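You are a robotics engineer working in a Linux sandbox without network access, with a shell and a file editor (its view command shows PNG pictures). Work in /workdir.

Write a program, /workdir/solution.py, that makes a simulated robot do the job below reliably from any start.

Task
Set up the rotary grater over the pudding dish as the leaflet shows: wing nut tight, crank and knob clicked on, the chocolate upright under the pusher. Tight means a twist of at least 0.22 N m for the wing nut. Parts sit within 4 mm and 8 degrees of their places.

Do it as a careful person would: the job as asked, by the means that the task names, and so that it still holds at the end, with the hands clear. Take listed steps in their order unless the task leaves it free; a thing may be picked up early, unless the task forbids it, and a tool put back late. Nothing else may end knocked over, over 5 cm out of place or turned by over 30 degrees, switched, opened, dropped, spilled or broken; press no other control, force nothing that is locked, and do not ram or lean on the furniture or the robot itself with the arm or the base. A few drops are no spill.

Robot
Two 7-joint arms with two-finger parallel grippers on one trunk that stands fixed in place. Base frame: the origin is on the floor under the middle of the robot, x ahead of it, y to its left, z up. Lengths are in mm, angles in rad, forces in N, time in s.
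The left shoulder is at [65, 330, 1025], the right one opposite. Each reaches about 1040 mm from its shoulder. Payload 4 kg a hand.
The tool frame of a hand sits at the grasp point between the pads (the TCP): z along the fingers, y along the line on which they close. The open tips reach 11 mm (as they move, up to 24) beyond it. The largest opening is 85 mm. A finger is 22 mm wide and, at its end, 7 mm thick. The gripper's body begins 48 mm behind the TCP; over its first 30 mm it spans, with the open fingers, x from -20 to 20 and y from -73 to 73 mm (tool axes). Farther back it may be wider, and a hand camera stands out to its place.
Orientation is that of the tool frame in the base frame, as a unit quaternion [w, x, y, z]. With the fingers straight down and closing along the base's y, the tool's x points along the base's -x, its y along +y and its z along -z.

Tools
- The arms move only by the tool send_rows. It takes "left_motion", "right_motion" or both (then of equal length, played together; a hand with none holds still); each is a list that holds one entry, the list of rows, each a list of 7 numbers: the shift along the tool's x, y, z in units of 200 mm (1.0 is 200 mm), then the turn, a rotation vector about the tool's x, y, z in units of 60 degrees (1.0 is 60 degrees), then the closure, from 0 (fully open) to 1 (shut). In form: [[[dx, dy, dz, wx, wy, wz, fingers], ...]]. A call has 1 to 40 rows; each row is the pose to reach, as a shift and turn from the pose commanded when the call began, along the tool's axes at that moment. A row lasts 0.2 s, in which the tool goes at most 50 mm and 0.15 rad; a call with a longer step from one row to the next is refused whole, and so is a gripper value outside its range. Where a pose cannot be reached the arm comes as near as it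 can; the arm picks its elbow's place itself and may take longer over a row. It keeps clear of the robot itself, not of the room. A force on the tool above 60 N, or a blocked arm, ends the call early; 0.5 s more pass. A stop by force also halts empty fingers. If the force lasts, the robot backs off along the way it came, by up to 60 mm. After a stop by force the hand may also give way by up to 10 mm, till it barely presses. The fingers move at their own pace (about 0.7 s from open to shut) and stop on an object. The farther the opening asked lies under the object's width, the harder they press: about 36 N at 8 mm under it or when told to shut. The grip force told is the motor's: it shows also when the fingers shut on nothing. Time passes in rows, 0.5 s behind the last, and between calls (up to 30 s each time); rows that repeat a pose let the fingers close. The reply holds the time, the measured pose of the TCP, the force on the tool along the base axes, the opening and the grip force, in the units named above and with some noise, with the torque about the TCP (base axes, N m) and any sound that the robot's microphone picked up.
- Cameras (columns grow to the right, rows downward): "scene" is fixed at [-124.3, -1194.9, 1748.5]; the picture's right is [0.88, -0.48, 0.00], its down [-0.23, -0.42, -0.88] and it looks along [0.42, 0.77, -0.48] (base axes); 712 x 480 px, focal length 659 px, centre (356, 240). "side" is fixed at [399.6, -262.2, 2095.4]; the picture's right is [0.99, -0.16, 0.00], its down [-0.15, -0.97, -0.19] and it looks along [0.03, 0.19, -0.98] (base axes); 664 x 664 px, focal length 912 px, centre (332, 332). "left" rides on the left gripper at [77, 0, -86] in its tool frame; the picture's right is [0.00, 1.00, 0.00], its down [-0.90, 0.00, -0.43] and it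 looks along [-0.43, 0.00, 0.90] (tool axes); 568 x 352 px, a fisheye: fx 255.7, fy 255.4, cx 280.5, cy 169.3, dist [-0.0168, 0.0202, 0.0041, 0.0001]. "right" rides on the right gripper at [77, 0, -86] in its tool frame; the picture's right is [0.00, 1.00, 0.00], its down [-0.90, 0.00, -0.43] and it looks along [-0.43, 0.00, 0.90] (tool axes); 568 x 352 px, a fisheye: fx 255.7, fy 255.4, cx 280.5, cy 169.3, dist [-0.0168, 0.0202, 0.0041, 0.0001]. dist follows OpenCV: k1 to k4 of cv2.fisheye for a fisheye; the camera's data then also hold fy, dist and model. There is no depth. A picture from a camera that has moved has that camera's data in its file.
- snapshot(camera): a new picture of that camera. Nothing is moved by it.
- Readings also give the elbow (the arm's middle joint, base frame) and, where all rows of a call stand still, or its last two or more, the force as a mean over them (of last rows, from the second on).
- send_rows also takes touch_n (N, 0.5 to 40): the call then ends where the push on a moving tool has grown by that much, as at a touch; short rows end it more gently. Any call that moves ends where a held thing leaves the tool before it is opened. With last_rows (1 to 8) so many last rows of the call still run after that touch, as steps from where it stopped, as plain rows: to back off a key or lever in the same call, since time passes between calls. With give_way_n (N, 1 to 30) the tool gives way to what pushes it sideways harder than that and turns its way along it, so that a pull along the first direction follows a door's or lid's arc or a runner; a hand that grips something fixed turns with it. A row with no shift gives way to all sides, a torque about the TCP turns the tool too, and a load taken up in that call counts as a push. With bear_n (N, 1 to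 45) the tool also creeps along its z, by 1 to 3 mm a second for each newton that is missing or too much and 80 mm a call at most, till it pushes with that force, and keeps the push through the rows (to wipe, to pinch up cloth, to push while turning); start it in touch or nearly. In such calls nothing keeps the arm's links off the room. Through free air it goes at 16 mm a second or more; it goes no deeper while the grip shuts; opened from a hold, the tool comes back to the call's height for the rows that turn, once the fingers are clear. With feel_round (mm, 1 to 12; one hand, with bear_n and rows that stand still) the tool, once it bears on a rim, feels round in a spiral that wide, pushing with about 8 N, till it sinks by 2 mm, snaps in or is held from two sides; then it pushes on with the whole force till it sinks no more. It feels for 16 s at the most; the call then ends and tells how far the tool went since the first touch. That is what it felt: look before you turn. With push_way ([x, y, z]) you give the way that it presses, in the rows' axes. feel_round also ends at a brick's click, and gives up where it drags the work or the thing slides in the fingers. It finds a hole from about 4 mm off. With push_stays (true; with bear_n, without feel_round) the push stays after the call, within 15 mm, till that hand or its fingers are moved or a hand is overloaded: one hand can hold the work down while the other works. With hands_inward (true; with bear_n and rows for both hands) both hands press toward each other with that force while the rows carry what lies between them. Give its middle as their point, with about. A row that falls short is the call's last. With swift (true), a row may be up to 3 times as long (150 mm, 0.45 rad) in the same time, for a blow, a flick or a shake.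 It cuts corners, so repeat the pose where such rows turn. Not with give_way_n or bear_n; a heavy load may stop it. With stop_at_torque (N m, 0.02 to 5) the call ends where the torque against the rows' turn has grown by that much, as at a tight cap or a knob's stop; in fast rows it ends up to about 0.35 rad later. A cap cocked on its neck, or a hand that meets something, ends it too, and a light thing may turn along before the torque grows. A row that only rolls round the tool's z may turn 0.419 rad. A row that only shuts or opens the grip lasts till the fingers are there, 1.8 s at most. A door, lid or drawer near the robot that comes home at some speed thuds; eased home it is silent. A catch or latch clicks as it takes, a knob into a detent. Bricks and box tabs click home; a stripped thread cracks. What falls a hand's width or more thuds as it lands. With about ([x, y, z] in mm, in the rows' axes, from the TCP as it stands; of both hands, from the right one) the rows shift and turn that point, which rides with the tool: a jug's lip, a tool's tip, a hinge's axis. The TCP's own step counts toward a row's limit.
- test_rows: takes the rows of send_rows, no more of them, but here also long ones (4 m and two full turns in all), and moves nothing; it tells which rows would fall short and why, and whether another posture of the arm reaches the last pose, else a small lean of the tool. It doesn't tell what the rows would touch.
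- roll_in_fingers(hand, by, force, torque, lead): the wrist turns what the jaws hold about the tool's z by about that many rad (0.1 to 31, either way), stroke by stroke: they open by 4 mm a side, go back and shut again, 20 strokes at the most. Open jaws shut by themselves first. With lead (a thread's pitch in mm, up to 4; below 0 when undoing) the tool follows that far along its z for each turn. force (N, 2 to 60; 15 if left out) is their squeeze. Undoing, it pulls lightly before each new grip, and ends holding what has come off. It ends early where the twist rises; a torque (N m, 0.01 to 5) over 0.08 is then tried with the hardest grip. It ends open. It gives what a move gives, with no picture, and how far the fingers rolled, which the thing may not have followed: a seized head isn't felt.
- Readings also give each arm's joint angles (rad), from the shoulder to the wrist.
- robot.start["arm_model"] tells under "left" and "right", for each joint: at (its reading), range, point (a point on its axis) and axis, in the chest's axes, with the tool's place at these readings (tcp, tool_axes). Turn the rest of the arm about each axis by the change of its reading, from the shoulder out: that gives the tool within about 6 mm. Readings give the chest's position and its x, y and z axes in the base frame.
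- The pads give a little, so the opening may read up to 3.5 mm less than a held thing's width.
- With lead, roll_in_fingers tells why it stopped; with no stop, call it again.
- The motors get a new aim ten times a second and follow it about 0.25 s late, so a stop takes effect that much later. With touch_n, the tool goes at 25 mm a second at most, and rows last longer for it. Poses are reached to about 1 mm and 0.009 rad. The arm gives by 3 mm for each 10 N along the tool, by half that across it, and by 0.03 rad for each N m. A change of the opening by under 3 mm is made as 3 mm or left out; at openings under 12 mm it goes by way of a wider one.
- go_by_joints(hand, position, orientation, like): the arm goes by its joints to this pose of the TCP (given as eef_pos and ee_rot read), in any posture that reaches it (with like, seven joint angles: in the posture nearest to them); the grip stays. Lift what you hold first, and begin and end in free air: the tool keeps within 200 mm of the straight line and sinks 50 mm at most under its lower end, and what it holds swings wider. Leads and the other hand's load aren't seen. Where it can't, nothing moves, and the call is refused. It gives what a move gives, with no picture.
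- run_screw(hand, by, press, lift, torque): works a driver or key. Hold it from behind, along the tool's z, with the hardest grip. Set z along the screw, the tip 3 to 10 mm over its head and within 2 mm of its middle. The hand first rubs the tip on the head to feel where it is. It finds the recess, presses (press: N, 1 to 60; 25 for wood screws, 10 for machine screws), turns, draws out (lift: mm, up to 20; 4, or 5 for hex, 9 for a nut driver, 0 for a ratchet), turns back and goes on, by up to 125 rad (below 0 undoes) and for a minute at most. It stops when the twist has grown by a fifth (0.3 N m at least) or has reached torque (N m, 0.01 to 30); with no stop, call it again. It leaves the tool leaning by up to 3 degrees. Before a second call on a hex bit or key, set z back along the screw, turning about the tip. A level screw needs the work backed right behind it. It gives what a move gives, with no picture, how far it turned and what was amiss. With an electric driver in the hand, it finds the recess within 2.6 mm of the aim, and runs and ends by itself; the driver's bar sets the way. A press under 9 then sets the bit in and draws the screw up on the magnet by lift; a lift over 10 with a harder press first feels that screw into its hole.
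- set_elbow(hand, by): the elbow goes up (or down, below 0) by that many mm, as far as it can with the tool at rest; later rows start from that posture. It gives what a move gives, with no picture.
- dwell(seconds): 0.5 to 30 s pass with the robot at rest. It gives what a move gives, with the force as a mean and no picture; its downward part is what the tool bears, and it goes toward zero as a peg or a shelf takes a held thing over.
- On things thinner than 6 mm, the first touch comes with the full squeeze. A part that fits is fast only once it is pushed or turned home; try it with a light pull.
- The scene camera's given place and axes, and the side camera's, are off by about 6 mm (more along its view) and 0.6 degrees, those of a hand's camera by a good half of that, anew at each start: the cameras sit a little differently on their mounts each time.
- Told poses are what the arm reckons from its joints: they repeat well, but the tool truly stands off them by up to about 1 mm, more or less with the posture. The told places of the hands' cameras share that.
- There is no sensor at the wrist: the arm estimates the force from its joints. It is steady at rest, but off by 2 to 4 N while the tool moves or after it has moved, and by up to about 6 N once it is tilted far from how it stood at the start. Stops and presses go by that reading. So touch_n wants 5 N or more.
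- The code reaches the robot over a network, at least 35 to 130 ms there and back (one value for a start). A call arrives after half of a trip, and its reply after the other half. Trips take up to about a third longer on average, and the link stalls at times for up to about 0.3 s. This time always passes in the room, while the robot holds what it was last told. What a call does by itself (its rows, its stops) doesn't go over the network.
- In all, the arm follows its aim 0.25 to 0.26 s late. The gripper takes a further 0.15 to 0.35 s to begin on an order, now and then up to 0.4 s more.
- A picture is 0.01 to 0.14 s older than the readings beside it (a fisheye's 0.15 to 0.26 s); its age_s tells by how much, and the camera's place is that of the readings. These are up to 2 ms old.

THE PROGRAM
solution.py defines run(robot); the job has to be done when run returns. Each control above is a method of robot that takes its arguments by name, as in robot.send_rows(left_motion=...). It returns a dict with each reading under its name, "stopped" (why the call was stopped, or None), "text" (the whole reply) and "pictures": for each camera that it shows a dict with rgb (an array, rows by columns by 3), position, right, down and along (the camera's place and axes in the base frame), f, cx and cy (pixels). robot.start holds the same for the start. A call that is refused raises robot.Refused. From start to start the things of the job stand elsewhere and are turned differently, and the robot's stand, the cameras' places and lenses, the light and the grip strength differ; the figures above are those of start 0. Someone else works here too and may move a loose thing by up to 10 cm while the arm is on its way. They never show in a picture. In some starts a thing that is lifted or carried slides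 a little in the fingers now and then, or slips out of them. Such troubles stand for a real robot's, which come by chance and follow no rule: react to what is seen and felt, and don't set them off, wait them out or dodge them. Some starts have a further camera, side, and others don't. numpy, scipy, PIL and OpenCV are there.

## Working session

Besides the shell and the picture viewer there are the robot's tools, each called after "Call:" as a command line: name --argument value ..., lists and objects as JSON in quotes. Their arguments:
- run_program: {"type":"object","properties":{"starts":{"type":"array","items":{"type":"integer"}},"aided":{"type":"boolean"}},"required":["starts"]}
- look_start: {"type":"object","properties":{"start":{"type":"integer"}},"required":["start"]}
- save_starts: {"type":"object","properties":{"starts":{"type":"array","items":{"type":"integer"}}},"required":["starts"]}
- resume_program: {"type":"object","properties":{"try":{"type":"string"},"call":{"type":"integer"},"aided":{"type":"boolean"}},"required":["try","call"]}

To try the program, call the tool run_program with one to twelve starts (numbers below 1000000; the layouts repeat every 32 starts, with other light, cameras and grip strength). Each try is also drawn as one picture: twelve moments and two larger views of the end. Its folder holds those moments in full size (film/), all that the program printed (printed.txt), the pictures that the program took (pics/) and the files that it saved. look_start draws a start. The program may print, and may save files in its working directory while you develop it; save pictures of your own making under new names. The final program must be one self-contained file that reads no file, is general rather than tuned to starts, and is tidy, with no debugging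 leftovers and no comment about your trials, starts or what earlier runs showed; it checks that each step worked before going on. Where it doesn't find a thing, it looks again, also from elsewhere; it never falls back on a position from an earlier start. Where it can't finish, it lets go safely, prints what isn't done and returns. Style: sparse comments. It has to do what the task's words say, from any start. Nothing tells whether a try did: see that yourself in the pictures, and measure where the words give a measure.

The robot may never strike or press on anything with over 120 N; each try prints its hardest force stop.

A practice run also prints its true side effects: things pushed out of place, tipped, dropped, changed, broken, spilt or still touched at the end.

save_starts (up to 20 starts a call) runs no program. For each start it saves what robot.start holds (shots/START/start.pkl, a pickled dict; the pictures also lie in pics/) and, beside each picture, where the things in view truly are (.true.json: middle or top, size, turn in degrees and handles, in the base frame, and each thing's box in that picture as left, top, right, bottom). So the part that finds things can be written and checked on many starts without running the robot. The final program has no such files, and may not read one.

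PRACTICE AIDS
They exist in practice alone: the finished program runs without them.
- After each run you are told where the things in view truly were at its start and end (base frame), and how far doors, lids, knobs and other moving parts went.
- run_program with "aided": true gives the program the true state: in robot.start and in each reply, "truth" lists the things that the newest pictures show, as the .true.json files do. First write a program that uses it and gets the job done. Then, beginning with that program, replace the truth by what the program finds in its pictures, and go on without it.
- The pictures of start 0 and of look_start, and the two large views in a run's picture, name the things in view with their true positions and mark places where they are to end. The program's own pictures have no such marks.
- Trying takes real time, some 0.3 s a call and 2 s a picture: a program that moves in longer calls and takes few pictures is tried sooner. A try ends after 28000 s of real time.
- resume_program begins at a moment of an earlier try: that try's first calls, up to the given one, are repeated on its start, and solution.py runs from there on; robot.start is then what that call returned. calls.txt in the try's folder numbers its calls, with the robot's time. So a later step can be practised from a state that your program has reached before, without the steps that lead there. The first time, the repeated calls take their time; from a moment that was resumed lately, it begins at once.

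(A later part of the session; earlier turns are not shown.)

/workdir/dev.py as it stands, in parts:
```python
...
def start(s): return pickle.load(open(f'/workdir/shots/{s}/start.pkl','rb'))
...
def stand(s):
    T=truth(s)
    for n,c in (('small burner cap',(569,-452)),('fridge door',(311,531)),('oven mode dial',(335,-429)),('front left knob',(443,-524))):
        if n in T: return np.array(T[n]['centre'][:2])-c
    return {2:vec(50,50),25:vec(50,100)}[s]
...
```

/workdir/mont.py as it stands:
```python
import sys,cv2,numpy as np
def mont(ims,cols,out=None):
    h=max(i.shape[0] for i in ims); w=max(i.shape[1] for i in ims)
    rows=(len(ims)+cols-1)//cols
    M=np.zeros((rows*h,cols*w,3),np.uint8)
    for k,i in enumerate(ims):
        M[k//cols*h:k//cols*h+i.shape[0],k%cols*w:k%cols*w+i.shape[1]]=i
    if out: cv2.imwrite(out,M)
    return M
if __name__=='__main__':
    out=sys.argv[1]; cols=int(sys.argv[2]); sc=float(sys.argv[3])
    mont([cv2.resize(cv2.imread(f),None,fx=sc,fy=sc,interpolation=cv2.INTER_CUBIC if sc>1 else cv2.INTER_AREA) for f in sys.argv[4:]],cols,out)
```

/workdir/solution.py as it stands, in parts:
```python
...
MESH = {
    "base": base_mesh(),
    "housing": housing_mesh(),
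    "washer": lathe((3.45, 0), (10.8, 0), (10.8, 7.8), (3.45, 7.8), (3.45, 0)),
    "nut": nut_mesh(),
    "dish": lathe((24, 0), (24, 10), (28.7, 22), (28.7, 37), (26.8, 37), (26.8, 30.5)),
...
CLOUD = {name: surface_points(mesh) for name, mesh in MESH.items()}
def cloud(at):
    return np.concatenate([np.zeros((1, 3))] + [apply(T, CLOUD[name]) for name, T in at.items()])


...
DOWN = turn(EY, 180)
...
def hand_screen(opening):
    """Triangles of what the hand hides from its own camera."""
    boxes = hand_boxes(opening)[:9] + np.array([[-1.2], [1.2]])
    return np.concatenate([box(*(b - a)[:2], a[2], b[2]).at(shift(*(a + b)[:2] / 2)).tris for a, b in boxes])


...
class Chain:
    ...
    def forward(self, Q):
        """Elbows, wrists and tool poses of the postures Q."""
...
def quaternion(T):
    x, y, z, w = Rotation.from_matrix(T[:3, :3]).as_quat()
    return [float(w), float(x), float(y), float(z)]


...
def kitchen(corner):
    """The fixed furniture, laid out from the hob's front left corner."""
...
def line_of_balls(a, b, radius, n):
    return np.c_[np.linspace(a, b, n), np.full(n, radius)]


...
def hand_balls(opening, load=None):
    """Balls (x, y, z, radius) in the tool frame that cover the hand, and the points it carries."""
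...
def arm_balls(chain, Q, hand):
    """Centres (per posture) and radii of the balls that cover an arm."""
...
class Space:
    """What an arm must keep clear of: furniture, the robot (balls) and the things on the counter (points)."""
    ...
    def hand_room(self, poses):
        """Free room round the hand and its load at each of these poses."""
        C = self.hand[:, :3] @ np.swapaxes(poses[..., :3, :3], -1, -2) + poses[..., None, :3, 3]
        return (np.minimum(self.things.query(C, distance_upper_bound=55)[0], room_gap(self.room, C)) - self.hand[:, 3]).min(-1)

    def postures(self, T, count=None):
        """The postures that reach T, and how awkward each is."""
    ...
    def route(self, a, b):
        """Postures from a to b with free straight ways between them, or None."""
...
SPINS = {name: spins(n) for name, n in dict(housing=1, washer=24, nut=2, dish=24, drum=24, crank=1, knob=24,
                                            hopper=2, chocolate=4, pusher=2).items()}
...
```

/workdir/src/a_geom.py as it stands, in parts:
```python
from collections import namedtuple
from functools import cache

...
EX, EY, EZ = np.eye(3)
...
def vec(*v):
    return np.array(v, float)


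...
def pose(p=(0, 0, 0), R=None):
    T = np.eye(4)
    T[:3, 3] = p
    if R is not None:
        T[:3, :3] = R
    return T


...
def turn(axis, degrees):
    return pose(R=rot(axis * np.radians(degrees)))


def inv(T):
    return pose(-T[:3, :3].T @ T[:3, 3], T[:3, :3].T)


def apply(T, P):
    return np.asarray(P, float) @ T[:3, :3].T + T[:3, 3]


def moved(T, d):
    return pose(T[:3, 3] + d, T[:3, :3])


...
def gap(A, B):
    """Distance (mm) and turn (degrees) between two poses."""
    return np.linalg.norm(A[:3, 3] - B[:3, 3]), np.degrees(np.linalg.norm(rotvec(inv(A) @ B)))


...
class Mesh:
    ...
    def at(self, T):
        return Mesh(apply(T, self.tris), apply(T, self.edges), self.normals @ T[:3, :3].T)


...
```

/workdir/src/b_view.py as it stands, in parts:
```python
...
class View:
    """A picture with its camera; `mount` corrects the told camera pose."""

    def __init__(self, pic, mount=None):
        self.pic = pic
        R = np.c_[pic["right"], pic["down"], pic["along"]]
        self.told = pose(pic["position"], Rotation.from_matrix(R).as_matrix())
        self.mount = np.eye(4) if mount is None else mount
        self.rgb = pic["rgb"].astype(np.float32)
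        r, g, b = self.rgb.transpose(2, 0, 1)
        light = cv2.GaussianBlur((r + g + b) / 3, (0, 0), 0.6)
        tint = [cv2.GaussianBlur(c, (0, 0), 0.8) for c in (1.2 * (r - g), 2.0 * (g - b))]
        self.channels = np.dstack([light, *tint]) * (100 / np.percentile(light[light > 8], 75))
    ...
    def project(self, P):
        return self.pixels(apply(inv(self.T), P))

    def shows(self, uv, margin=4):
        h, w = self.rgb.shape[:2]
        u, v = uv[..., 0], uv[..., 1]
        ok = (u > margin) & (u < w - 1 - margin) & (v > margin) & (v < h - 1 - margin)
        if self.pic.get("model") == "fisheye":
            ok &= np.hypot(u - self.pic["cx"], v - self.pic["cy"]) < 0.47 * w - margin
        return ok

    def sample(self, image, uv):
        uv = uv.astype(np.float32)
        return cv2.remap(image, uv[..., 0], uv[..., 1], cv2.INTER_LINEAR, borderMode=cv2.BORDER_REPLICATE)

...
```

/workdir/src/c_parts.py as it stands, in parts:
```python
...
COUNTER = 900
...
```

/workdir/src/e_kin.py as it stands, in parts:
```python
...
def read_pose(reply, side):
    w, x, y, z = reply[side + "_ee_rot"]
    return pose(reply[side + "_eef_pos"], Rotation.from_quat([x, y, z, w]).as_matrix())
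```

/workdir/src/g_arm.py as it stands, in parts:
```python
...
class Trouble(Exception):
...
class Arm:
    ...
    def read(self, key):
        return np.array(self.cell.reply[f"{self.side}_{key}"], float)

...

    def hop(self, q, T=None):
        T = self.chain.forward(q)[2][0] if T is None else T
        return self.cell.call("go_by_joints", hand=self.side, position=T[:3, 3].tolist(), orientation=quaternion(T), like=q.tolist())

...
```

```bash
cd /workdir && cat > v/s2.py <<'E'
from dev import *
def find_hob(views):
    xs, ys = np.arange(100, 900, 2), np.arange(-800, 300, 2)
    P = np.stack([*np.meshgrid(xs, ys, indexing="ij"), np.full((len(xs), len(ys)), COUNTER + 2)], -1)
    score = 0; each=[]
    for view in views:
        uv = view.project(P)
        light = np.log(view.sample(view.channels[..., 0].copy(), uv) + 6)
        light[~view.shows(uv)] = np.nan
        sides = []
        for axis, sign in ((0, -1), (1, 1)):
            step = np.nan_to_num(np.clip(sign * (np.roll(light, -2, axis) - np.roll(light, 2, axis)), -0.5, 1.2))
            sides.append(ndimage.uniform_filter1d(step, 81, 1 - axis, mode="constant", origin=-40 * sign))
        each.append(np.maximum(sides[0],0)*np.maximum(sides[1],0))
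        score = score + each[-1]
    i, j = np.unravel_index(score.argmax(), score.shape)
    s2=score.copy(); s2[max(i-8,0):i+9,max(j-8,0):j+9]=0
    return vec(xs[i], ys[j]), score.max(), s2.max(), [round(float(e[i,j]),2) for e in each]
for k in range(32):
    st=start(k); cams=st['pictures']; 
    vs=[View(cams[c]) for c in ('right','left','scene')]
    c,s,s2,e=find_hob(vs)
    M=inv(read_pose(st,'right'))@vs[0].told
    print(k,c-stand(k),round(s,2),round(s2,2),e,M[:3,3],M[:3,2],round(cams['right']['f']),st['right_eef_pos'],st['left_eef_pos'])
E
./py v/s2.py
```

```text
0 [ 398. -316.] 1.69 1.45 [1.41, 0.28, 0.0] [ 76.9  -0.4 -86.5] [-0.43  0.    0.9 ] 256 [304.4, -220.6, 1225.7] [354.8, 124.7, 1167.9]
1 [ 398. -312.] 1.84 1.47 [1.23, 0.61, 0.0] [ 76.46   0.13 -86.41] [-0.43  0.    0.9 ] 256 [397.4, -230.3, 1121.8] [371.7, 57.7, 1169.0]
2 [ 390. -310.] 2.75 1.12 [0.84, 0.79, 1.12] [ 76.43   0.15 -86.25] [-0.43  0.    0.9 ] 256 [356.5, -120.3, 1208.7] [354.1, 126.7, 1209.7]
3 [ 398. -310.] 1.48 1.31 [1.4, 0.08, 0.0] [ 76.83  -0.1  -86.25] [-0.43 -0.    0.9 ] 256 [426.8, -171.0, 1147.6] [420.0, 187.0, 1152.8]
4 [ 396. -310.] 1.69 1.44 [1.05, 0.63, 0.0] [ 76.76  -0.53 -86.21] [-0.43 -0.    0.9 ] 256 [407.1, -214.8, 1121.5] [352.9, 129.9, 1173.1]
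5 [ 398. -312.] 2.59 1.43 [1.28, 1.31, 0.0] [ 76.7   0.  -86.2] [-0.43  0.    0.9 ] 256 [440.8, -130.8, 1122.5] [328.2, 183.5, 1222.2]
6 [ 412. -304.] 1.43 0.68 [0.0, 0.0, 1.43] [ 77.1   0.6 -86.2] [-0.43 -0.    0.9 ] 256 [365.4, -89.0, 1180.3] [288.2, 595.6, 1208.4]
7 [ 400. -310.] 1.87 1.43 [1.09, 0.78, 0.0] [ 76.93  -0.48 -86.26] [-0.43 -0.    0.9 ] 256 [429.1, -165.2, 1142.2] [415.1, 198.5, 1121.3]
8 [ 394. -316.] 2.34 0.78 [1.26, 0.52, 0.56] [ 77.3    0.25 -86.  ] [-0.43  0.    0.9 ] 256 [400.2, -226.5, 1122.4] [456.7, 59.7, 1123.1]
9 [ 396. -308.] 1.54 1.45 [1.13, 0.41, 0.0] [ 77.     0.53 -86.5 ] [-0.43  0.    0.9 ] 256 [386.1, -250.2, 1185.3] [366.6, 85.0, 1196.4]
10 [ 396. -308.] 1.9 0.81 [1.39, 0.33, 0.18] [ 76.77   0.1  -86.25] [-0.43 -0.    0.9 ] 256 [431.9, -156.5, 1120.9] [341.3, 157.5, 1175.9]
11 [ 394. -312.] 2.66 0.83 [0.26, 1.2, 1.2] [ 76.6   0.4 -86.1] [-0.43 -0.    0.9 ] 256 [351.6, -134.1, 1208.3] [360.3, 108.1, 1203.6]
12 [ 398. -312.] 3.7 1.05 [1.41, 0.96, 1.33] [ 76.8  -0.4 -86.4] [-0.43  0.    0.9 ] 256 [374.1, -41.6, 1172.6] [268.7, 264.5, 1221.5]
13 [ 396. -312.] 1.44 1.43 [1.44, 0.0, 0.0] [ 76.6    0.02 -86.3 ] [-0.43 -0.    0.9 ] 256 [432.3, -156.7, 1121.1] [211.8, 646.1, 1173.8]
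14 [ 398. -316.] 2.02 1.0 [1.28, 0.74, 0.0] [ 76.93   0.15 -86.15] [-0.43  0.    0.9 ] 256 [403.3, -221.1, 1161.3] [422.8, 179.9, 1157.1]
15 [ 396. -322.] 2.86 0.89 [1.37, 0.08, 1.42] [ 76.8   0.3 -86.6] [-0.43  0.    0.9 ] 256 [349.7, -138.3, 1211.1] [351.5, 134.0, 1212.2]
16 [ 396. -312.] 2.23 1.44 [1.19, 1.04, 0.0] [ 77.06   0.22 -86.31] [-0.43  0.    0.9 ] 256 [411.3, -206.2, 1163.3] [334.5, 172.1, 1217.0]
17 [ 386. -318.] 1.49 1.07 [0.06, 0.0, 1.43] [ 76.63  -0.2  -86.25] [-0.43  0.    0.9 ] 256 [389.4, -244.7, 1185.8] [429.6, 162.7, 1121.5]
18 [ 408. -268.] 1.43 1.39 [0.0, 0.0, 1.43] [ 76.8  -0.2 -86. ] [-0.43  0.    0.9 ] 256 [403.7, -220.5, 1174.4] [288.0, 595.5, 1205.8]
19 [ 392. -318.] 2.91 0.79 [0.18, 1.34, 1.39] [ 76.4   0.4 -86.1] [-0.43 -0.    0.9 ] 256 [345.4, -148.6, 1193.0] [343.3, 153.7, 1214.3]
20 [ 396. -316.] 2.78 0.8 [1.38, 0.11, 1.29] [ 76.16  -0.07 -86.21] [-0.43  0.    0.9 ] 256 [367.7, -77.0, 1159.3] [314.5, 206.5, 1226.6]
21 [ 394. -310.] 2.07 1.43 [1.29, 0.78, 0.0] [ 77.1    0.15 -86.4 ] [-0.43 -0.    0.9 ] 256 [412.1, -203.1, 1121.1] [333.8, 173.2, 1182.7]
22 [ 400. -310.] 2.93 0.96 [1.26, 0.25, 1.42] [ 76.4    0.15 -86.1 ] [-0.43 -0.    0.9 ] 256 [354.8, -122.9, 1159.4] [421.8, 181.2, 1120.9]
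23 [ 396. -316.] 2.79 1.29 [1.42, 1.37, 0.0] [ 76.3   -0.11 -85.9 ] [-0.43  0.    0.9 ] 256 [396.4, -233.4, 1174.8] [363.6, 94.7, 1165.6]
24 [ 392. -312.] 2.57 0.85 [1.17, 0.02, 1.38] [ 76.7   0.2 -86.2] [-0.43  0.    0.9 ] 256 [425.7, -173.6, 1121.3] [326.3, 187.5, 1232.5]
25 [ 396. -314.] 1.46 1.43 [1.42, 0.04, 0.0] [ 76.8    0.19 -86.2 ] [-0.43 -0.    0.9 ] 256 [367.8, -78.3, 1206.3] [329.8, 181.2, 1196.6]
26 [ 396. -312.] 2.95 1.09 [1.42, 1.39, 0.13] [ 76.83   0.45 -86.45] [-0.43 -0.    0.9 ] 256 [418.9, -191.0, 1147.4] [333.9, 173.6, 1223.6]
27 [ 398. -314.] 2.69 0.78 [1.32, 0.93, 0.45] [ 76.93  -0.35 -86.35] [-0.43  0.    0.9 ] 256 [348.5, -142.7, 1198.6] [341.5, 158.6, 1173.1]
28 [ 396. -314.] 1.49 1.11 [1.41, 0.0, 0.08] [ 77.3  -0.1 -86. ] [-0.43  0.    0.9 ] 256 [437.6, -141.6, 1121.4] [207.7, 647.5, 1183.0]
29 [ 400. -292.] 1.47 1.39 [0.07, 0.0, 1.4] [ 76.5  -0.3 -86.2] [-0.43 -0.    0.9 ] 256 [305.8, -219.0, 1241.2] [168.7, 328.2, 983.4]
30 [ 396. -316.] 2.87 0.75 [1.42, 0.06, 1.39] [ 77.4   -0.25 -86.4 ] [-0.43  0.    0.9 ] 256 [371.3, -60.4, 1167.2] [364.9, 279.9, 1160.4]
31 [ 400. -308.] 2.57 1.09 [1.3, 1.27, 0.0] [ 76.83  -0.33 -86.25] [-0.43  0.    0.9 ] 256 [338.8, -162.9, 1185.0] [342.6, 154.9, 1185.1]
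```

```bash
cd /workdir && cat > v/s2.py <<'E'
from dev import *
def find_hob(views):
    xs, ys = np.arange(100, 1000, 2), np.arange(-900, 700, 2)
    P = np.stack([*np.meshgrid(xs, ys, indexing="ij"), np.full((len(xs), len(ys)), COUNTER + 2)], -1)
    X, Y = np.meshgrid(np.arange(-100, 101, 2), np.arange(-100, 101, 2), indexing="ij")
    hob = (X > 0) & (Y < 0)
    pattern = ((X > -40) & ~hob & (np.maximum(-X, Y) < 30)).astype(np.float32) - hob * (np.minimum(X, -Y) < 30)
    mask = (pattern != 0).astype(np.float32)
    score = 0; each=[]
    for view in views:
        uv = view.project(P)
        light = view.sample(view.channels[..., 0].copy(), uv)
        bright = np.where(view.shows(uv), np.clip((light - 55) / 25, -1, 1), 0).astype(np.float32)
        a,b=(cv2.filter2D(bright, -1, pattern*(pattern*s>0)/(pattern*s>0).sum()) for s in (1,-1))
        each.append(a+b)
        score = score + np.maximum(each[-1]-1,0)
    i, j = np.unravel_index(score.argmax(), score.shape)
    s2=score.copy(); s2[max(i-15,0):i+16,max(j-15,0):j+16]=0
    return vec(xs[i], ys[j]), score.max(), s2.max(), [round(float(e[i,j]),2) for e in each]
for k in range(32):
    st=start(k); cams=st['pictures']; 
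    vs=[View(cams[c]) for c in ('right','left')]
    c,s,s2,e=find_hob(vs)
    print(k,c-stand(k),round(s,2),round(s2,2),e)
E
./py v/s2.py
```

```text
0 [ 396. -322.] 1.51 0.42 [1.68, 1.83]
1 [ 396. -308.] 1.48 0.39 [1.59, 1.89]
2 [ 392. -310.] 1.62 0.5 [1.9, 1.72]
3 [ 398. -324.] 1.22 0.51 [1.31, 1.91]
4 [ 396. -310.] 1.32 0.39 [1.61, 1.72]
5 [ 398. -310.] 1.69 0.43 [1.81, 1.88]
6 [ 398. -312.] 0.78 0.34 [1.78, 0.19]
7 [ 398. -308.] 1.59 0.36 [1.73, 1.86]
8 [ 394. -310.] 1.75 0.35 [1.91, 1.84]
9 [ 394. -308.] 1.66 0.39 [1.91, 1.74]
10 [ 396. -308.] 1.55 0.52 [1.96, 1.59]
11 [ 396. -316.] 1.63 0.45 [1.92, 1.71]
12 [ 398. -312.] 1.57 0.5 [1.81, 1.76]
13 [ 392. -310.] 0.97 0.59 [1.97, 0.0]
14 [ 398. -316.] 1.51 0.54 [1.62, 1.89]
15 [ 396. -316.] 1.59 0.5 [1.89, 1.7]
16 [ 394. -310.] 1.75 0.57 [1.95, 1.79]
17 [ 396. -312.] 0.96 0.57 [1.91, 1.05]
18 [ 396. -310.] 0.87 0.41 [1.87, 0.0]
19 [ 398. -316.] 1.66 0.52 [1.86, 1.79]
20 [ 396. -312.] 1.6 0.37 [1.92, 1.67]
21 [ 394. -310.] 1.73 0.42 [1.94, 1.78]
22 [ 396. -310.] 1.08 0.32 [1.83, 1.26]
23 [ 396. -314.] 1.76 0.53 [1.91, 1.84]
24 [ 398. -318.] 1.3 0.4 [1.43, 1.88]
25 [ 402. -312.] 1.41 0.39 [1.66, 1.75]
26 [ 396. -312.] 1.8 0.57 [1.9, 1.9]
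27 [ 396. -314.] 1.49 0.4 [1.92, 1.57]
28 [ 394. -310.] 0.96 0.57 [1.96, 0.0]
29 [ 396. -308.] 0.94 0.52 [1.94, -0.0]
30 [ 400. -324.] 1.24 0.42 [1.35, 1.9]
31 [ 398. -308.] 1.49 0.36 [1.61, 1.88]
```

```bash
cd /workdir && grep -h "  ! " runs/*/printed.txt | sed 's/^  ! [0-9]* //; s/[0-9]\+\(\.[0-9]\+\)\?/N/g' | sort | uniq -c | sort -rn | cut -c1-330 | head -30; grep -h -i "left the" runs/*/printed.txt runs/*/calls.txt | cut -c1-300 | head; head -5 runs/028*/calls.txt | cut -c1-200; ./py -c "
from dev import *
st=start(0); print(st.keys()); print(st['text'][:1500])"
```

```text
     28 send_rows ['hardest press of base, trunk or arm so far: N N']
     24 go_by_joints ['hardest press of base, trunk or arm so far: N N']
     20 send_rows None ["right joints allow a turn about the tool's z of: [N, -N]"]
     17 send_rows None ['stops so far: N, the hardest at N N']
      2 send_rows ['the right wrist leant on something, up to N N', 'hardest press of base, trunk or arm so far: N N', 'stopped in row N (right hand): the arm was blocked (hand on something outside); the commanded pose is now the measured one']
      2 send_rows ['heard: snap']
      2 go_by_joints None ['the left forearm leant on something, up to N N', 'hardest press of base, trunk or arm so far: N N']
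      2 go_by_joints None ['stops so far: N, the hardest at N N']
      1 send_rows stopped in row N (right hand): the torque grew by the amount asked; the commanded pose is now the measured one ['stopped in row N (right hand): the torque grew by the amount asked; the commanded pose is now the measured one']
      1 send_rows stopped in row N (right hand): the held thing left the tool; the commanded pose is now the measured one ['stopped in row N (right hand): the held thing left the tool; the commanded pose is now the measured one']
      1 send_rows stopped in row N (right hand): the held thing left the tool; the commanded pose is now the measured one ["right joints allow a turn about the tool's z of: [N, -N]", 'stopped in row N (right hand): the held thing left the tool; the commanded pose is now the measured one']
      1 send_rows stopped in row N (right hand): the force on the tool passed its limit at N N (the readings are from after the stop); the commanded pose is now the measured one ['stopped in row N (right hand): the force on the tool passed its limit at N N (the readings are from after the stop); the commanded pose is now the mea
      1 send_rows stopped in row N (right hand): the force on the tool changed by as much as was asked; the commanded pose now lies on the row's line, as far along as the tool got ["stopped in row N (right hand): the force on the tool changed by as much as was asked; the commanded pose now lies on the row's line, as far along as
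      1 send_rows stopped in row N (left hand): the arm was blocked (forearm on something outside); the commanded pose is now the measured one ['the left forearm leant on something, up to N N', 'hardest press of base, trunk or arm so far: N N', 'stopped in row N (left hand): the arm was blocked (forearm on something outside); th
      1 send_rows ['the right wrist leant on something, up to N N', 'hardest press of base, trunk or arm so far: N N']
      1 send_rows ['the right wrist leant on something, up to N N', 'hardest press of base, trunk or arm so far: N N', 'stopped in row N (right hand): the arm was blocked; the commanded pose is now the measured one']
      1 send_rows ['hardest press of base, trunk or arm so far: N N', "stopped in row N (right hand): the force on the tool changed by as much as was asked; the commanded pose now lies on the row's line, as far along as the tool got"]
      1 send_rows None ["left joints allow a turn about the tool's z of: [N, -N]"]
      1 go_by_joints stopped (right hand): the force on the tool passed its limit at N N (the readings are from after the stop); the commanded pose is now the measured one ['stops so far: N, the hardest at N N', 'stopped (right hand): the force on the tool passed its limit at N N (the readings are from after the stop); the comma
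      1 go_by_joints stopped (left hand): the arm was blocked (forearm on something outside); the commanded pose is now the measured one ['the left forearm leant on something, up to N N', 'stopped (left hand): the arm was blocked (forearm on something outside); the commanded pose is now the measured one']
      1 go_by_joints stopped (left hand): the arm was blocked (forearm on something outside); the commanded pose is now the measured one ['the left forearm leant on something, up to N N', 'hardest press of base, trunk or arm so far: N N', 'stopped (left hand): the arm was blocked (forearm on something outside); the commanded pos
  ! 17 send_rows stopped in row 6 (right hand): the held thing left the tool; the commanded pose is now the measured one ["right joints allow a turn about the tool's z of: [3.142, -3.665]", 'stopped in row 6 (right hand): the held thing left the tool; the commanded pose is now the measured one']
  ! 101 send_rows stopped in row 3 (right hand): the held thing left the tool; the commanded pose is now the measured one ['stopped in row 3 (right hand): the held thing left the tool; the commanded pose is now the measured one']
1 4.2 s go_by_joints
2 8.1 s go_by_joints
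3 10.1 s go_by_joints
4 12.4 s go_by_joints
5 15.8 s go_by_joints
dict_keys(['stopped', 'text', 'clock', 'left_eef_pos', 'left_ee_rot', 'left_contact_force', 'left_moment', 'left_opening', 'left_grip_force', 'left_joint angles', 'left_elbow', 'right_eef_pos', 'right_ee_rot', 'right_contact_force', 'right_moment', 'right_opening', 'right_grip_force', 'right_joint angles', 'right_elbow', 'chest position', 'chest axes', 'pictures', 'arm_model'])
clock: 0.0
left_eef_pos: [354.8, 124.7, 1167.9]
left_ee_rot: [0.001, 0.002, 1.0, 0.0]
left_contact_force: [0.0, 0.0, 0.0]
left_moment: [0.0, 0.0, 0.0]
left_opening: 85.1
left_grip_force: 0.1
left_joint angles: [1.641, 0.565, 1.899, 1.379, -0.567, 1.906, -3.033]
left_elbow: [58.2, 98.9, 1377.0]
right_eef_pos: [304.4, -220.6, 1225.7]
right_ee_rot: [0.0, 0.0, 1.0, 0.0]
right_contact_force: [0.0, 0.0, 0.0]
right_moment: [0.0, 0.0, 0.0]
right_opening: 85.1
right_grip_force: 0.1
right_joint angles: [1.346, -0.145, 0.759, 1.375, 0.103, 1.871, 2.58]
right_elbow: [54.1, -386.2, 1442.0]
chest position: [0.1, 0.0, 1024.7]
chest axes: [[1.0, -0.0002, 0.0], [0.0002, 1.0, 0.0], [0.0, 0.0, 1.0]]
```

```bash
cd /workdir && cat > src/i_cell.py <<'E'


# ---------------------------------------------------------------- getting about

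def aimed(spot, yaw, down, distance):
    """Tool pose whose camera looks at the spot along this heading, so many degrees below the level."""
    R = (turn(EZ, yaw + 180) @ DOWN @ turn(EY, 115.5 - down))[:3, :3]
    return pose(spot - R @ (vec(77, 0, -86) + distance * vec(-0.43, 0, 0.9)), R)


class Cell:
    """The robot, the furniture, and where the parts were last seen."""

    def __init__(self, robot):
        self.robot, self.reply = robot, robot.start
        self.right, self.left = self.arms = [Arm(self, side) for side in ("right", "left")]
        self.at, self.loose = {}, set(SPINS)
        self.corner = self.room = None

    def call(self, name, **given):
        self.reply = getattr(self.robot, name)(**given)
        return self.reply

    def other(self, arm):
        return self.left if arm is self.right else self.right

    def over_counter(self, P, margin=0):
        P = P[..., :2] - self.corner
        return ((P > vec(-48, 0) + margin) & (P < vec(302, 525) - margin)).all(-1)

    def on_counter(self, x, y, z=0):
        return vec(*(self.corner + (x, y)), COUNTER + z)

    def obstacles(self):
        if len(self.at) < len(MESH):
            return np.array([self.on_counter(x, y, 130) for x in range(-40, 300, 15) for y in range(0, 525, 15)])
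        return cloud({name: T for name, T in self.at.items() if name not in (self.right.holds, self.left.holds)})

    def space(self, arm, points=None, hand=None, alone=False):
        other = self.other(arm)
        balls = line_of_balls(other.chain.shoulder - 280 * EZ, other.chain.shoulder, 70, 6)
        if not alone:
            C, r = arm_balls(other.chain, other.q, hand_balls(other.opening))
            balls = np.r_[np.c_[C[0], r], balls]
        if hand is None:
            hand = hand_balls(arm.opening, apply(arm.held, CLOUD[arm.holds]) if arm.holds else None)
        return Space(arm.chain, hand, self.room, balls, self.obstacles() if points is None else points)

    def travel(self, arm, T, posture=None):
        """Round all obstacles to the tool pose T."""
        space = self.space(arm)
        if posture is None:
            Q, cost = space.postures(T, 14)
            if not len(Q):
                raise Trouble(f"the {arm.side} arm can't reach its goal")
            posture = Q[(cost + 2 * np.linalg.norm(Q - arm.q, axis=1)).argmin()]
        path = space.route(arm.q, posture)
        if path is None:
            raise Trouble(f"the {arm.side} arm finds no free way")
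        stops = [q for a, b in zip(path, path[1:]) for q in np.linspace(a, b, int(np.abs(b - a)[:6].max() / 0.8) + 2)[1:]]
        for q in stops[:-1]:
            arm.hop(q)
        arm.hop(posture, T)

    def park(self, arm):
        side = 1 if arm is self.left else -1
        T = pose((150, 300 * side, 1150)) @ turn(EZ, 90 * side) @ DOWN
        if gap(arm.T, T)[0] > 10:
            self.travel(arm, T)

    def viewpoint(self, arm, spot, yaw, down, distance):
        """(cost, tool pose, posture) from which the arm sees the spot about as asked."""
        space, options = self.space(arm), [(np.inf, None, None)]
        for turned in range(-180, 180, 30):
            for steeper in (0, -20, 20):
                for farther in (0, 50):
                    cost = abs(turned) / 8 + abs(steeper) / 4 + farther / 10
                    T = aimed(spot, yaw + turned, down + steeper, distance + farther)
                    if cost < min(o[0] for o in options) and space.hand_room(T) > 15:
                        Q, effort = space.postures(T)
                        effort = cost + effort + np.linalg.norm(Q - arm.q, axis=1)
                        options += [(c, T, q) for c, q in zip(effort, Q)]
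        return min(options, key=lambda o: o[0])

    def look_at(self, arm, spot, yaw, down, distance):
        _, T, posture = self.viewpoint(arm, spot, yaw, down, distance)
        if T is None:
            raise Trouble(f"the {arm.side} arm finds no place to look from")
        self.travel(arm, T, posture)
        return arm.look()
E
python - <<'E'
import re
s=open('/workdir/src/g_arm.py').read()
s=s[:s.index('    def hop(')]+'''    def hop(self, q, T=None, splits=3):
        """Through free air to the posture q."""
        T = self.chain.forward(q)[2][0] if T is None else T
        try:
            reply = self.cell.call("go_by_joints", hand=self.side, position=T[:3, 3].tolist(), orientation=quaternion(T), like=q.tolist())
        except self.cell.robot.Refused:
            if not splits:
                raise Trouble(f"the {self.side} arm refused a move") from None
            self.hop(self.q + 0.45 * (q - self.q), None, splits - 1)
            return self.hop(q, T, splits - 1)
        if reply["stopped"]:
            raise Trouble(reply["stopped"])

    def view(self, reply):
        return View(reply["pictures"][self.side], self.mount, apply(self.T, hand_screen(self.opening)))

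    def look(self):
        return self.view(self.cell.robot.snapshot(camera=self.side))
'''
open('/workdir/src/g_arm.py','w').write(s)
s=open('/workdir/src/b_view.py').read()
s=s.replace('''    """A picture with its camera; `mount` corrects the told camera pose."""

    def __init__(self, pic, mount=None):
        self.pic = pic''','''    """A picture with its camera; `mount` corrects the told camera pose, `screen` is the hand before it."""

    def __init__(self, pic, mount=None, screen=None):
        self.pic, self.screen = pic, screen''')
s=s.replace('''    def sample(self''','''    @cached_property
    def behind_hand(self):
        mask = np.zeros(self.rgb.shape[:2], np.uint8)
        for corners in self.project(self.screen):
            cv2.fillConvexPoly(mask, corners.round().astype(np.int32), 1)
        return cv2.dilate(mask, np.ones((9, 9), np.uint8))

    def sees(self, uv):
        """Which places of the picture show what lies beyond the hand."""
        return self.shows(uv) & (self.sample(self.behind_hand, uv) == 0)

    def sample(self''')
open('/workdir/src/b_view.py','w').write(s)
s=open('/workdir/src/a_geom.py').read().replace('import cache','import cache, cached_property'); open('/workdir/src/a_geom.py','w').write(s)
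open('/workdir/src/d_see.py','a').write('''

# ---------------------------------------------------------------- finding things

def plane(xs, ys, z):
    return np.stack([*np.meshgrid(xs, ys, indexing="ij"), np.full((len(xs), len(ys)), z)], -1)


def find_hob(views):
    """The front left corner of the dark hob in the light counter, or None."""
    P = plane(np.arange(100, 1000, 2), np.arange(-900, 500, 2), COUNTER + 2)
    X, Y, _ = plane(np.arange(-100, 101, 2), np.arange(-100, 101, 2), 0).transpose(2, 0, 1)
    hob = (X > 0) & (Y < 0)
    outside, inside = (X > -40) & ~hob & (np.maximum(-X, Y) < 30), hob & (np.minimum(X, -Y) < 30)
    pattern = (outside / outside.sum() - inside / inside.sum()).astype(np.float32)
    score = 0
    for view in views:
        uv = view.project(P)
        bright = np.clip((view.sample(view.channels, uv)[..., 0] - 55) / 25, -1, 1) * view.sees(uv)
        score = score + np.maximum(cv2.filter2D(bright, -1, pattern) - 1, 0) ** 2
    return P.reshape(-1, 3)[score.argmax(), :2] if score.max() > 0.3 else None
''')
E
cat > v/s2.py <<'E'
from dev import *
ims=[]
for k in range(32):
    st=start(k); cams=st['pictures']; 
    vs=[View(cams[c],None,apply(read_pose(st,c),hand_screen(st[c+'_opening']))) for c in ('right','left')]
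    c=find_hob(vs); print(k,None if c is None else c-stand(k),end=' ')
    if k<4:
        im=cams['right']['rgb'][...,::-1].copy(); im[vs[0].behind_hand>0,1]+=60; ims.append(im)
mont(ims,2,'v/a.png')
E
./py v/s2.py
cat > p16.py <<'E'
import pickle
np.set_printoptions(precision=2,suppress=True,linewidth=200)
SHOTS=[]
def _look(self):
    r=self.cell.robot.snapshot(camera=self.side)
    SHOTS.append(dict(tag='s',cam=self.side,pic=r['pictures'][self.side],truth=r.get('truth'),left=self.cell.left.T,right=self.cell.right.T,op=(self.cell.left.opening,self.cell.right.opening)))
    pickle.dump(SHOTS,open('shots.pkl','wb'))
    return self.view(r)
Arm.look=_look
def run(robot):
    import time; t=time.time()
    c=Cell(robot); R,L=c.right,c.left
    c.corner=find_hob([a.view(robot.start) for a in c.arms]); c.room=kitchen(c.corner); print(c.corner)
    c.park(L)
    for x,y,yaw in ((60,100,180),(200,110,-90),(200,270,0),(190,420,60),(50,420,90),(50,270,150)):
        c.look_at(R,c.on_counter(x,y),yaw,90,300); print(R.T[:3,3],R.T[:3,2],R.T[:3,0],round(time.time()-t),c.reply['clock'])
    b=[t for s in SHOTS for t in s['truth'] if t['name']=='grater base'][0]['centre']
    for a in (R,L):
        for yaw,down in ((-90,65),(0,65),(90,65)):
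            c.look_at(a,vec(*b),yaw,down,290); print(a.side,a.T[:3,3],a.T[:3,2],a.T[:3,0],round(time.time()-t),c.reply['clock'])
        if a is R:
            aim=R.T; rng=np.random.default_rng(0)
            for k in range(10):
                new=moved(aim,vec(*rng.normal(size=2)*(k%2),3)); D=inv(aim)@new
                c.call('send_rows',right_motion=[[[*(D[:3,3]/200),0,0,0,R.closure]]*2]); aim=new
                print('  err',R.T[:3,3]-aim[:3,3])
            c.park(R)
E
cat src/[a-i]_*.py p16.py > solution.py
```

```text
0 [ 396. -322.] 1 [ 396. -306.] 2 [ 392. -310.] 3 [ 398. -324.] 4 [ 394. -306.] 5 [ 398. -312.] 6 [ 398. -310.] 7 [ 398. -308.] 8 [ 394. -310.] 9 [ 394. -308.] 10 [ 396. -308.] 11 [ 396. -316.] 12 [ 398. -312.] 13 [ 392. -310.] 14 [ 398. -316.] 15 [ 396. -316.] 16 [ 394. -310.] 17 [ 398. -314.] 18 [ 396. -310.] 19 [ 398. -314.] 20 [ 396. -312.] 21 [ 394. -310.] 22 [ 394. -310.] 23 [ 396. -314.] 24 [ 400. -320.] 25 [ 394. -314.] 26 [ 396. -312.] 27 [ 396. -314.] 28 [ 394. -310.] 29 [ 396. -308.] 30 [ 392. -312.] 31 [ 400. -308.] 
```

View /workdir/v/a.png

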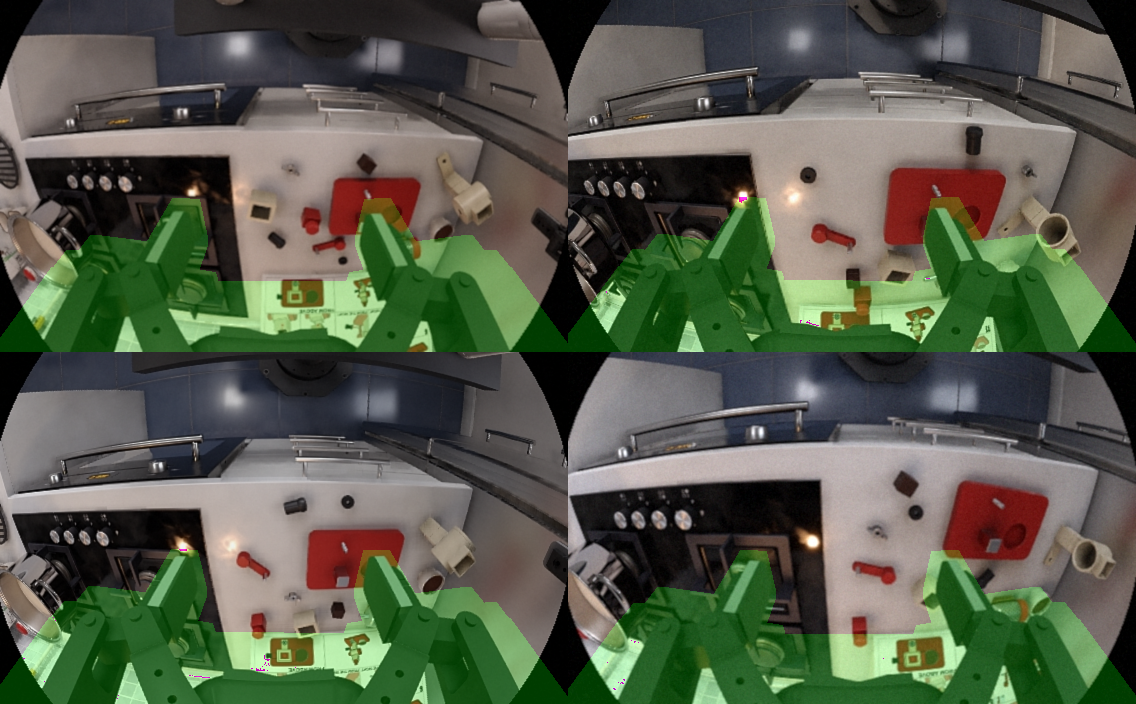

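Call:
run_program --starts '[0,2,6,9,11,13,18,23,26,28,29,3]' --aided true

```text
start 0: the program ran to its end; ended at 93 s after 52 calls; force stops 0; side effects: none; picture: runs/029_start0/film.png
truly, at the start (base frame, mm): grater base middle [499.0, -32.0, 927.0], turned -90.0 degrees; grater housing middle [428.0, 128.0, 965.0], turned -53.0 degrees; thick washer middle [652.0, -74.0, 904.0], turned -180.0 degrees; pudding dish middle [564.0, 151.0, 918.0], turned -103.0 degrees; grater drum middle [612.0, 45.0, 929.0], turned -87.0 degrees; grater hopper middle [489.0, -254.0, 920.0], turned -102.0 degrees; chocolate chunk middle [403.0, -68.0, 915.0], turned -31.0 degrees; grater pusher middle [517.0, -161.0, 928.0], turned -103.0 degrees; wing nut middle [419.0, -202.0, 909.0], turned -116.0 degrees; grater crank middle [600.0, -114.0, 915.0], turned -72.0 degrees; crank knob middle [579.0, -226.0, 912.0], turned -137.0 degrees; drum rest middle [612.0, 48.0, 906.0], turned -79.0 degrees; fridge door middle [311.0, 531.0, 1262.0], turned to 0.0 degrees (shut 0.0, open 112.0)
truly, at the end (base frame, mm): grater base middle [499.0, -32.0, 927.0], turned -90.0 degrees; grater housing middle [428.0, 128.0, 965.0], turned -53.0 degrees; thick washer middle [652.0, -74.0, 904.0], turned -180.0 degrees; pudding dish middle [564.0, 151.0, 918.0], turned -103.0 degrees; grater drum middle [612.0, 45.0, 929.0], turned -87.0 degrees; grater hopper middle [489.0, -254.0, 920.0], turned -102.0 degrees; chocolate chunk middle [403.0, -68.0, 915.0], turned -31.0 degrees; grater pusher middle [517.0, -161.0, 928.0], turned -103.0 degrees; wing nut middle [419.0, -202.0, 909.0], turned -116.0 degrees; grater crank middle [600.0, -114.0, 915.0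], turned -72.0 degrees; crank knob middle [579.0, -226.0, 912.0], turned -137.0 degrees; drum rest middle [612.0, 48.0, 906.0], turned -79.0 degrees; top left drawer unit drawer middle [578.0, -42.0, 780.0], slid to 0.0 (shut 0.0, open 470.0); grater leaflet middle [795.0, -52.0, 1033.0], turned -91.0 degrees; oven mode dial middle [335.0, -429.0, 808.0], turned to 0.0 degrees (shut 0.0, open 270.0); front left knob middle [443.0, -524.0, 921.0], turned to 0.0 degrees (shut 0.0, open 160.0)
truly, parts that move: fridge door turns from 0 (shut) to 112 (open) degrees: 0 at the start, 0 to 0 on the way, 0 at the end; front left knob turns from 0 (shut) to 160 (open) degrees: 0 at the start, 0 to 0 on the way, 0 at the end; top left drawer unit drawer slides from 0 (shut) to 470 (open) mm: 0 at the start, 0 to 0 on the way, 0 at the end; oven mode dial turns from 0 (shut) to 270 (open) degrees: 0 at the start, 0 to 0 on the way, 0 at the end
[ 396 -322]
[ 422.1 -221.6 1088. ] [-0.1  0.  -1. ] [-1.   0.   0.1] 23 21.3
[ 580.2 -184.3 1088.1] [ 0.21 -0.37 -0.9 ] [ 0.45 -0.78  0.43] 39 32.4
[ 564.1  -51.7 1088.2] [ 0.43  0.   -0.9 ] [0.9  0.   0.43] 45 35.6
[ 569.8   70.  1088.9] [ 0.21  0.37 -0.9 ] [0.45 0.78 0.43] 52 39.5
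[ 445.5   66.3 1088.6] [ 0.    0.43 -0.9 ] [0.   0.9  0.43] 56 41.8
[ 462.1  -80.  1088.4] [-0.21  0.37 -0.9 ] [-0.45  0.78  0.43] 60 44.6
right [ 394.   -31.6 1075.2] [ 0.78  0.   -0.63] [0.63 0.   0.78] 73 56.6
right [ 394.2  -31.8 1075. ] [ 0.77  0.   -0.63] [0.63 0.   0.77] 76 57.6
right [ 498.9 -136.6 1075.5] [ 0.    0.77 -0.64] [-0.    0.64  0.77] 85 66.9
  err [ 0.4  0.  -0.3]
  err [-0.54 -0.    0.  ]
  err [-0.44 -0.2  -0.9 ]
  err [-0.54  0.15 -0.6 ]
  err [-0.64 -0.05 -0.7 ]
  err [ 0.08 -0.29 -0.6 ]
  err [-0.02  0.01 -0.4 ]
  err [ 0.12  0.14 -0.4 ]
  err [-0.08  0.34 -0.8 ]
  err [ 0.11 -0.1  -0.4 ]
left [ 408.4   20.3 1074.9] [ 0.67 -0.39 -0.64] [ 0.55 -0.32  0.77] 104 86.7
left [ 394.5  -31.6 1074.8] [ 0.77  0.   -0.64] [0.64 0.   0.77] 110 92.1
left [ 394.6  -31.6 1074.9] [ 0.77  0.   -0.64] [ 0.64 -0.    0.77] 112 93.1

start 2: the program ran to its end; ended at 82 s after 47 calls; force stops 0; side effects: none; picture: runs/029_start2/film.png
truly, at the start (base frame, mm): grater base middle [549.0, 18.0, 927.0], turned -90.0 degrees; grater housing middle [498.0, 187.0, 965.0], turned 140.0 degrees; thick washer middle [434.0, -8.0, 904.0], turned -149.0 degrees; pudding dish middle [606.0, 202.0, 918.0], turned -70.0 degrees; grater drum middle [692.0, 93.0, 929.0], turned -112.0 degrees; grater hopper middle [709.0, -66.0, 920.0], turned 108.0 degrees; chocolate chunk middle [675.0, 0.0, 915.0], turned 171.0 degrees; grater pusher middle [710.0, -169.0, 928.0], turned -167.0 degrees; wing nut middle [639.0, -97.0, 909.0], turned 87.0 degrees; grater crank middle [560.0, -171.0, 915.0], turned 49.0 degrees; crank knob middle [439.0, -96.0, 912.0], turned -74.0 degrees
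truly, at the end (base frame, mm): grater base middle [549.0, 18.0, 927.0], turned -90.0 degrees; grater housing middle [498.0, 187.0, 965.0], turned 140.0 degrees; thick washer middle [434.0, -8.0, 904.0], turned -149.0 degrees; pudding dish middle [606.0, 202.0, 918.0], turned -70.0 degrees; grater drum middle [692.0, 93.0, 929.0], turned -112.0 degrees; grater hopper middle [709.0, -66.0, 920.0], turned 108.0 degrees; chocolate chunk middle [675.0, 0.0, 915.0], turned 171.0 degrees; grater pusher middle [710.0, -169.0, 928.0], turned -167.0 degrees; wing nut middle [639.0, -97.0, 909.0], turned 87.0 degrees; grater crank middle [560.0, -171.0, 915.0], turned 49.0 degrees; crank knob middle [439.0, -96.0, 912.0], turned -74.0 degrees; drum rest middle [693.0, 95.0, 906.0], turned -103.0 degrees; top left drawer unit drawer middle [628.0, 8.0, 780.0], slid to 0.0 (shut 0.0, open 470.0); grater leaflet middle [856.0, 19.0, 1033.0], turned -89.0 degrees; oven mode dial middle [385.0, -379.0, 808.0], turned to 0.0 degrees (shut 0.0, open 270.0); front left knob middle [493.0, -474.0, 921.0], turned to 0.0 degrees (shut 0.0, open 160.0)
truly, parts that move: fridge door turns from 0 (shut) to 112 (open) degrees: 0 at the start, 0 to 0 on the way, 0 at the end; front left knob turns from 0 (shut) to 160 (open) degrees: 0 at the start, 0 to 0 on the way, 0 at the end; oven mode dial turns from 0 (shut) to 270 (open) degrees: 0 at the start, 0 to 0 on the way, 0 at the end; top left drawer unit drawer slides from 0 (shut) to 470 (open) mm: 0 at the start, 0 to 0 on the way, 0 at the end
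[ 442 -260]
[ 468.2 -160.4 1088.3] [-0.1  0.  -1. ] [-1.   0.   0.1] 10 7.2
[ 625.7 -121.8 1088.8] [ 0.21 -0.37 -0.9 ] [ 0.45 -0.78  0.43] 28 20.7
[ 609.5   10.3 1089.1] [ 0.43  0.   -0.9 ] [ 0.9  -0.    0.43] 34 23.8
[ 616.1  132.6 1089.4] [ 0.22  0.37 -0.9 ] [0.45 0.78 0.43] 40 27.7
[ 492.   127.5 1088.9] [ 0.    0.43 -0.9 ] [0.   0.9  0.43] 46 29.9
[ 508.   -17.5 1088.6] [-0.21  0.37 -0.9 ] [-0.45  0.78  0.43] 50 32.8
right [ 443.9   17.9 1075.1] [ 0.77  0.   -0.64] [ 0.64 -0.    0.77] 63 44.9
right [ 444.    18.  1075.1] [ 0.77  0.   -0.64] [ 0.64 -0.    0.77] 65 46.0
right [ 548.8  -86.8 1074.7] [-0.    0.77 -0.64] [-0.    0.64  0.77] 75 55.4
  err [0.3 0.2 0.4]
  err [0.16 0.1  0.6 ]
  err [ 0.26 -0.1   0.4 ]
  err [-0.04 -0.45  0.4 ]
  err [0.16 0.75 0.8 ]
  err [0.58 0.31 0.8 ]
  err [0.48 0.41 0.6 ]
  err [-0.08  0.14  0.8 ]
  err [-0.28  0.04  0.2 ]
  err [-0.19  0.1   0.3 ]
left [ 458.6   70.5 1074.7] [ 0.67 -0.39 -0.63] [ 0.55 -0.31  0.77] 98 75.7
left [ 444.4   17.9 1075. ] [ 0.77  0.   -0.63] [ 0.63 -0.    0.77] 104 80.8
left [ 444.4   17.9 1075.2] [ 0.77  0.   -0.63] [ 0.63 -0.    0.77] 106 81.9

start 6: the program ran to its end; ended at 103 s after 53 calls; force stops 0; side effects: none; picture: runs/029_start6/film.png
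truly, at the start (base frame, mm): grater base middle [629.0, 56.0, 927.0], turned -87.0 degrees; grater housing middle [544.0, 227.0, 965.0], turned 20.0 degrees; thick washer middle [496.0, 124.0, 904.0], turned 143.0 degrees; pudding dish middle [719.0, 252.0, 918.0], turned -114.0 degrees; grater drum middle [768.0, 137.0, 929.0], turned -90.0 degrees; grater hopper middle [745.0, -9.0, 920.0], turned 6.0 degrees; chocolate chunk middle [509.0, -80.0, 915.0], turned -177.0 degrees; grater pusher middle [520.0, 55.0, 928.0], turned 53.0 degrees; wing nut middle [640.0, 237.0, 909.0], turned -25.0 degrees; grater crank middle [671.0, -143.0, 915.0], turned 88.0 degrees; crank knob middle [560.0, -75.0, 912.0], turned 90.0 degrees; fridge door middle [411.0, 631.0, 1262.0], turned to 0.0 degrees (shut 0.0, open 112.0); oven mode dial middle [435.0, -329.0, 808.0], turned to 0.0 degrees (shut 0.0, open 270.0)
truly, at the end (base frame, mm): grater base middle [629.0, 56.0, 927.0], turned -87.0 degrees; grater housing middle [544.0, 227.0, 965.0], turned 20.0 degrees; thick washer middle [496.0, 124.0, 904.0], turned 143.0 degrees; pudding dish middle [719.0, 252.0, 918.0], turned -114.0 degrees; grater drum middle [768.0, 137.0, 929.0], turned -90.0 degrees; grater hopper middle [745.0, -9.0, 920.0], turned 6.0 degrees; chocolate chunk middle [509.0, -80.0, 915.0], turned -177.0 degrees; grater pusher middle [520.0, 55.0, 928.0], turned 53.0 degrees; wing nut middle [640.0, 237.0, 909.0], turned -25.0 degrees; grater crank middle [671.0, -143.0, 915.0], turned 88.0 degrees; crank knob middle [560.0, -75.0, 912.0], turned 90.0 degrees; drum rest middle [767.0, 140.0, 906.0], turned -82.0 degrees; top left drawer unit drawer middle [678.0, 58.0, 780.0], slid to 0.0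 (shut 0.0, open 470.0); grater leaflet middle [916.0, 68.0, 1033.0], turned -90.0 degrees; small burner cap middle [669.0, -352.0, 931.0], turned -90.0 degrees; small burner crown middle [669.0, -352.0, 923.0], turned -90.0 degrees
truly, parts that move: fridge door turns from 0 (shut) to 112 (open) degrees: 0 at the start, 0 to 0 on the way, 0 at the end; oven mode dial turns from 0 (shut) to 270 (open) degrees: 0 at the start, 0 to 0 on the way, 0 at the end; front left knob turns from 0 (shut) to 160 (open) degrees: 0 at the start, 0 to 0 on the way, 0 at the end; top left drawer unit drawer slides from 0 (shut) to 470 (open) mm: 0 at the start, 0 to 0 on the way, 0 at the end; second left drawer unit drawer slides from 0 (shut) to 470 (open) mm: 0 at the start, 0 to 0 on the way, 0 at the end; back left knob turns from 0 (shut) to 160 (open) degrees: 0 at the start, 0 to 0 on the way, 0 at the end
[ 498 -210]
[ 524.1 -110.6 1087.7] [-0.1  0.  -1. ] [-1.   0.   0.1] 13 14.3
[ 670.5  -84.  1088.8] [ 0.37 -0.21 -0.9 ] [ 0.78 -0.45  0.43] 26 26.4
[ 666.    59.7 1087.9] [ 0.43 -0.01 -0.9 ] [ 0.9  -0.    0.43] 31 28.1
[ 640.1  127.8 1066.2] [ 0.36  0.62 -0.7 ] [0.35 0.61 0.71] 40 34.4
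[ 547.8  177.8 1088.8] [-0.    0.43 -0.9 ] [-0.    0.9   0.43] 44 38.6
[ 564.7   31.7 1088.2] [-0.22  0.38 -0.9 ] [-0.45  0.78  0.43] 49 41.3
right [ 539.   108.5 1074.9] [ 0.67 -0.39 -0.64] [ 0.55 -0.32  0.77] 60 52.9
right [ 524.    55.8 1074.7] [ 0.77 -0.   -0.64] [0.64 0.01 0.77] 64 55.7
right [ 629.6  -49.2 1075.3] [ 0.    0.77 -0.64] [0.   0.64 0.77] 72 64.9
  err [-0.7  0.7 -0.2]
  err [-0.74 -0.1  -0.3 ]
  err [-0.44 -0.1  -0.1 ]
  err [-0.84  0.75 -0.6 ]
  err [-0.74  0.35 -0.4 ]
  err [-0.12  0.51 -0.2 ]
  err [-0.12  0.61 -0.2 ]
  err [-0.98  0.24 -0.3 ]
  err [-0.98  0.04  0.1 ]
  err [-0.29  0.4  -0.6 ]
left [ 538.3  108.6 1075.6] [ 0.67 -0.39 -0.64] [ 0.55 -0.32  0.77] 97 95.3
left [ 524.6   55.8 1074.9] [ 0.77  0.   -0.64] [ 0.64 -0.    0.77] 103 100.1
left [ 538.2    3.7 1074.6] [ 0.67  0.38 -0.63] [0.55 0.32 0.77] 106 102.8

start 9: the program ran to its end; ended at 86 s after 46 calls; force stops 0; side effects: none; picture: runs/029_start9/film.png
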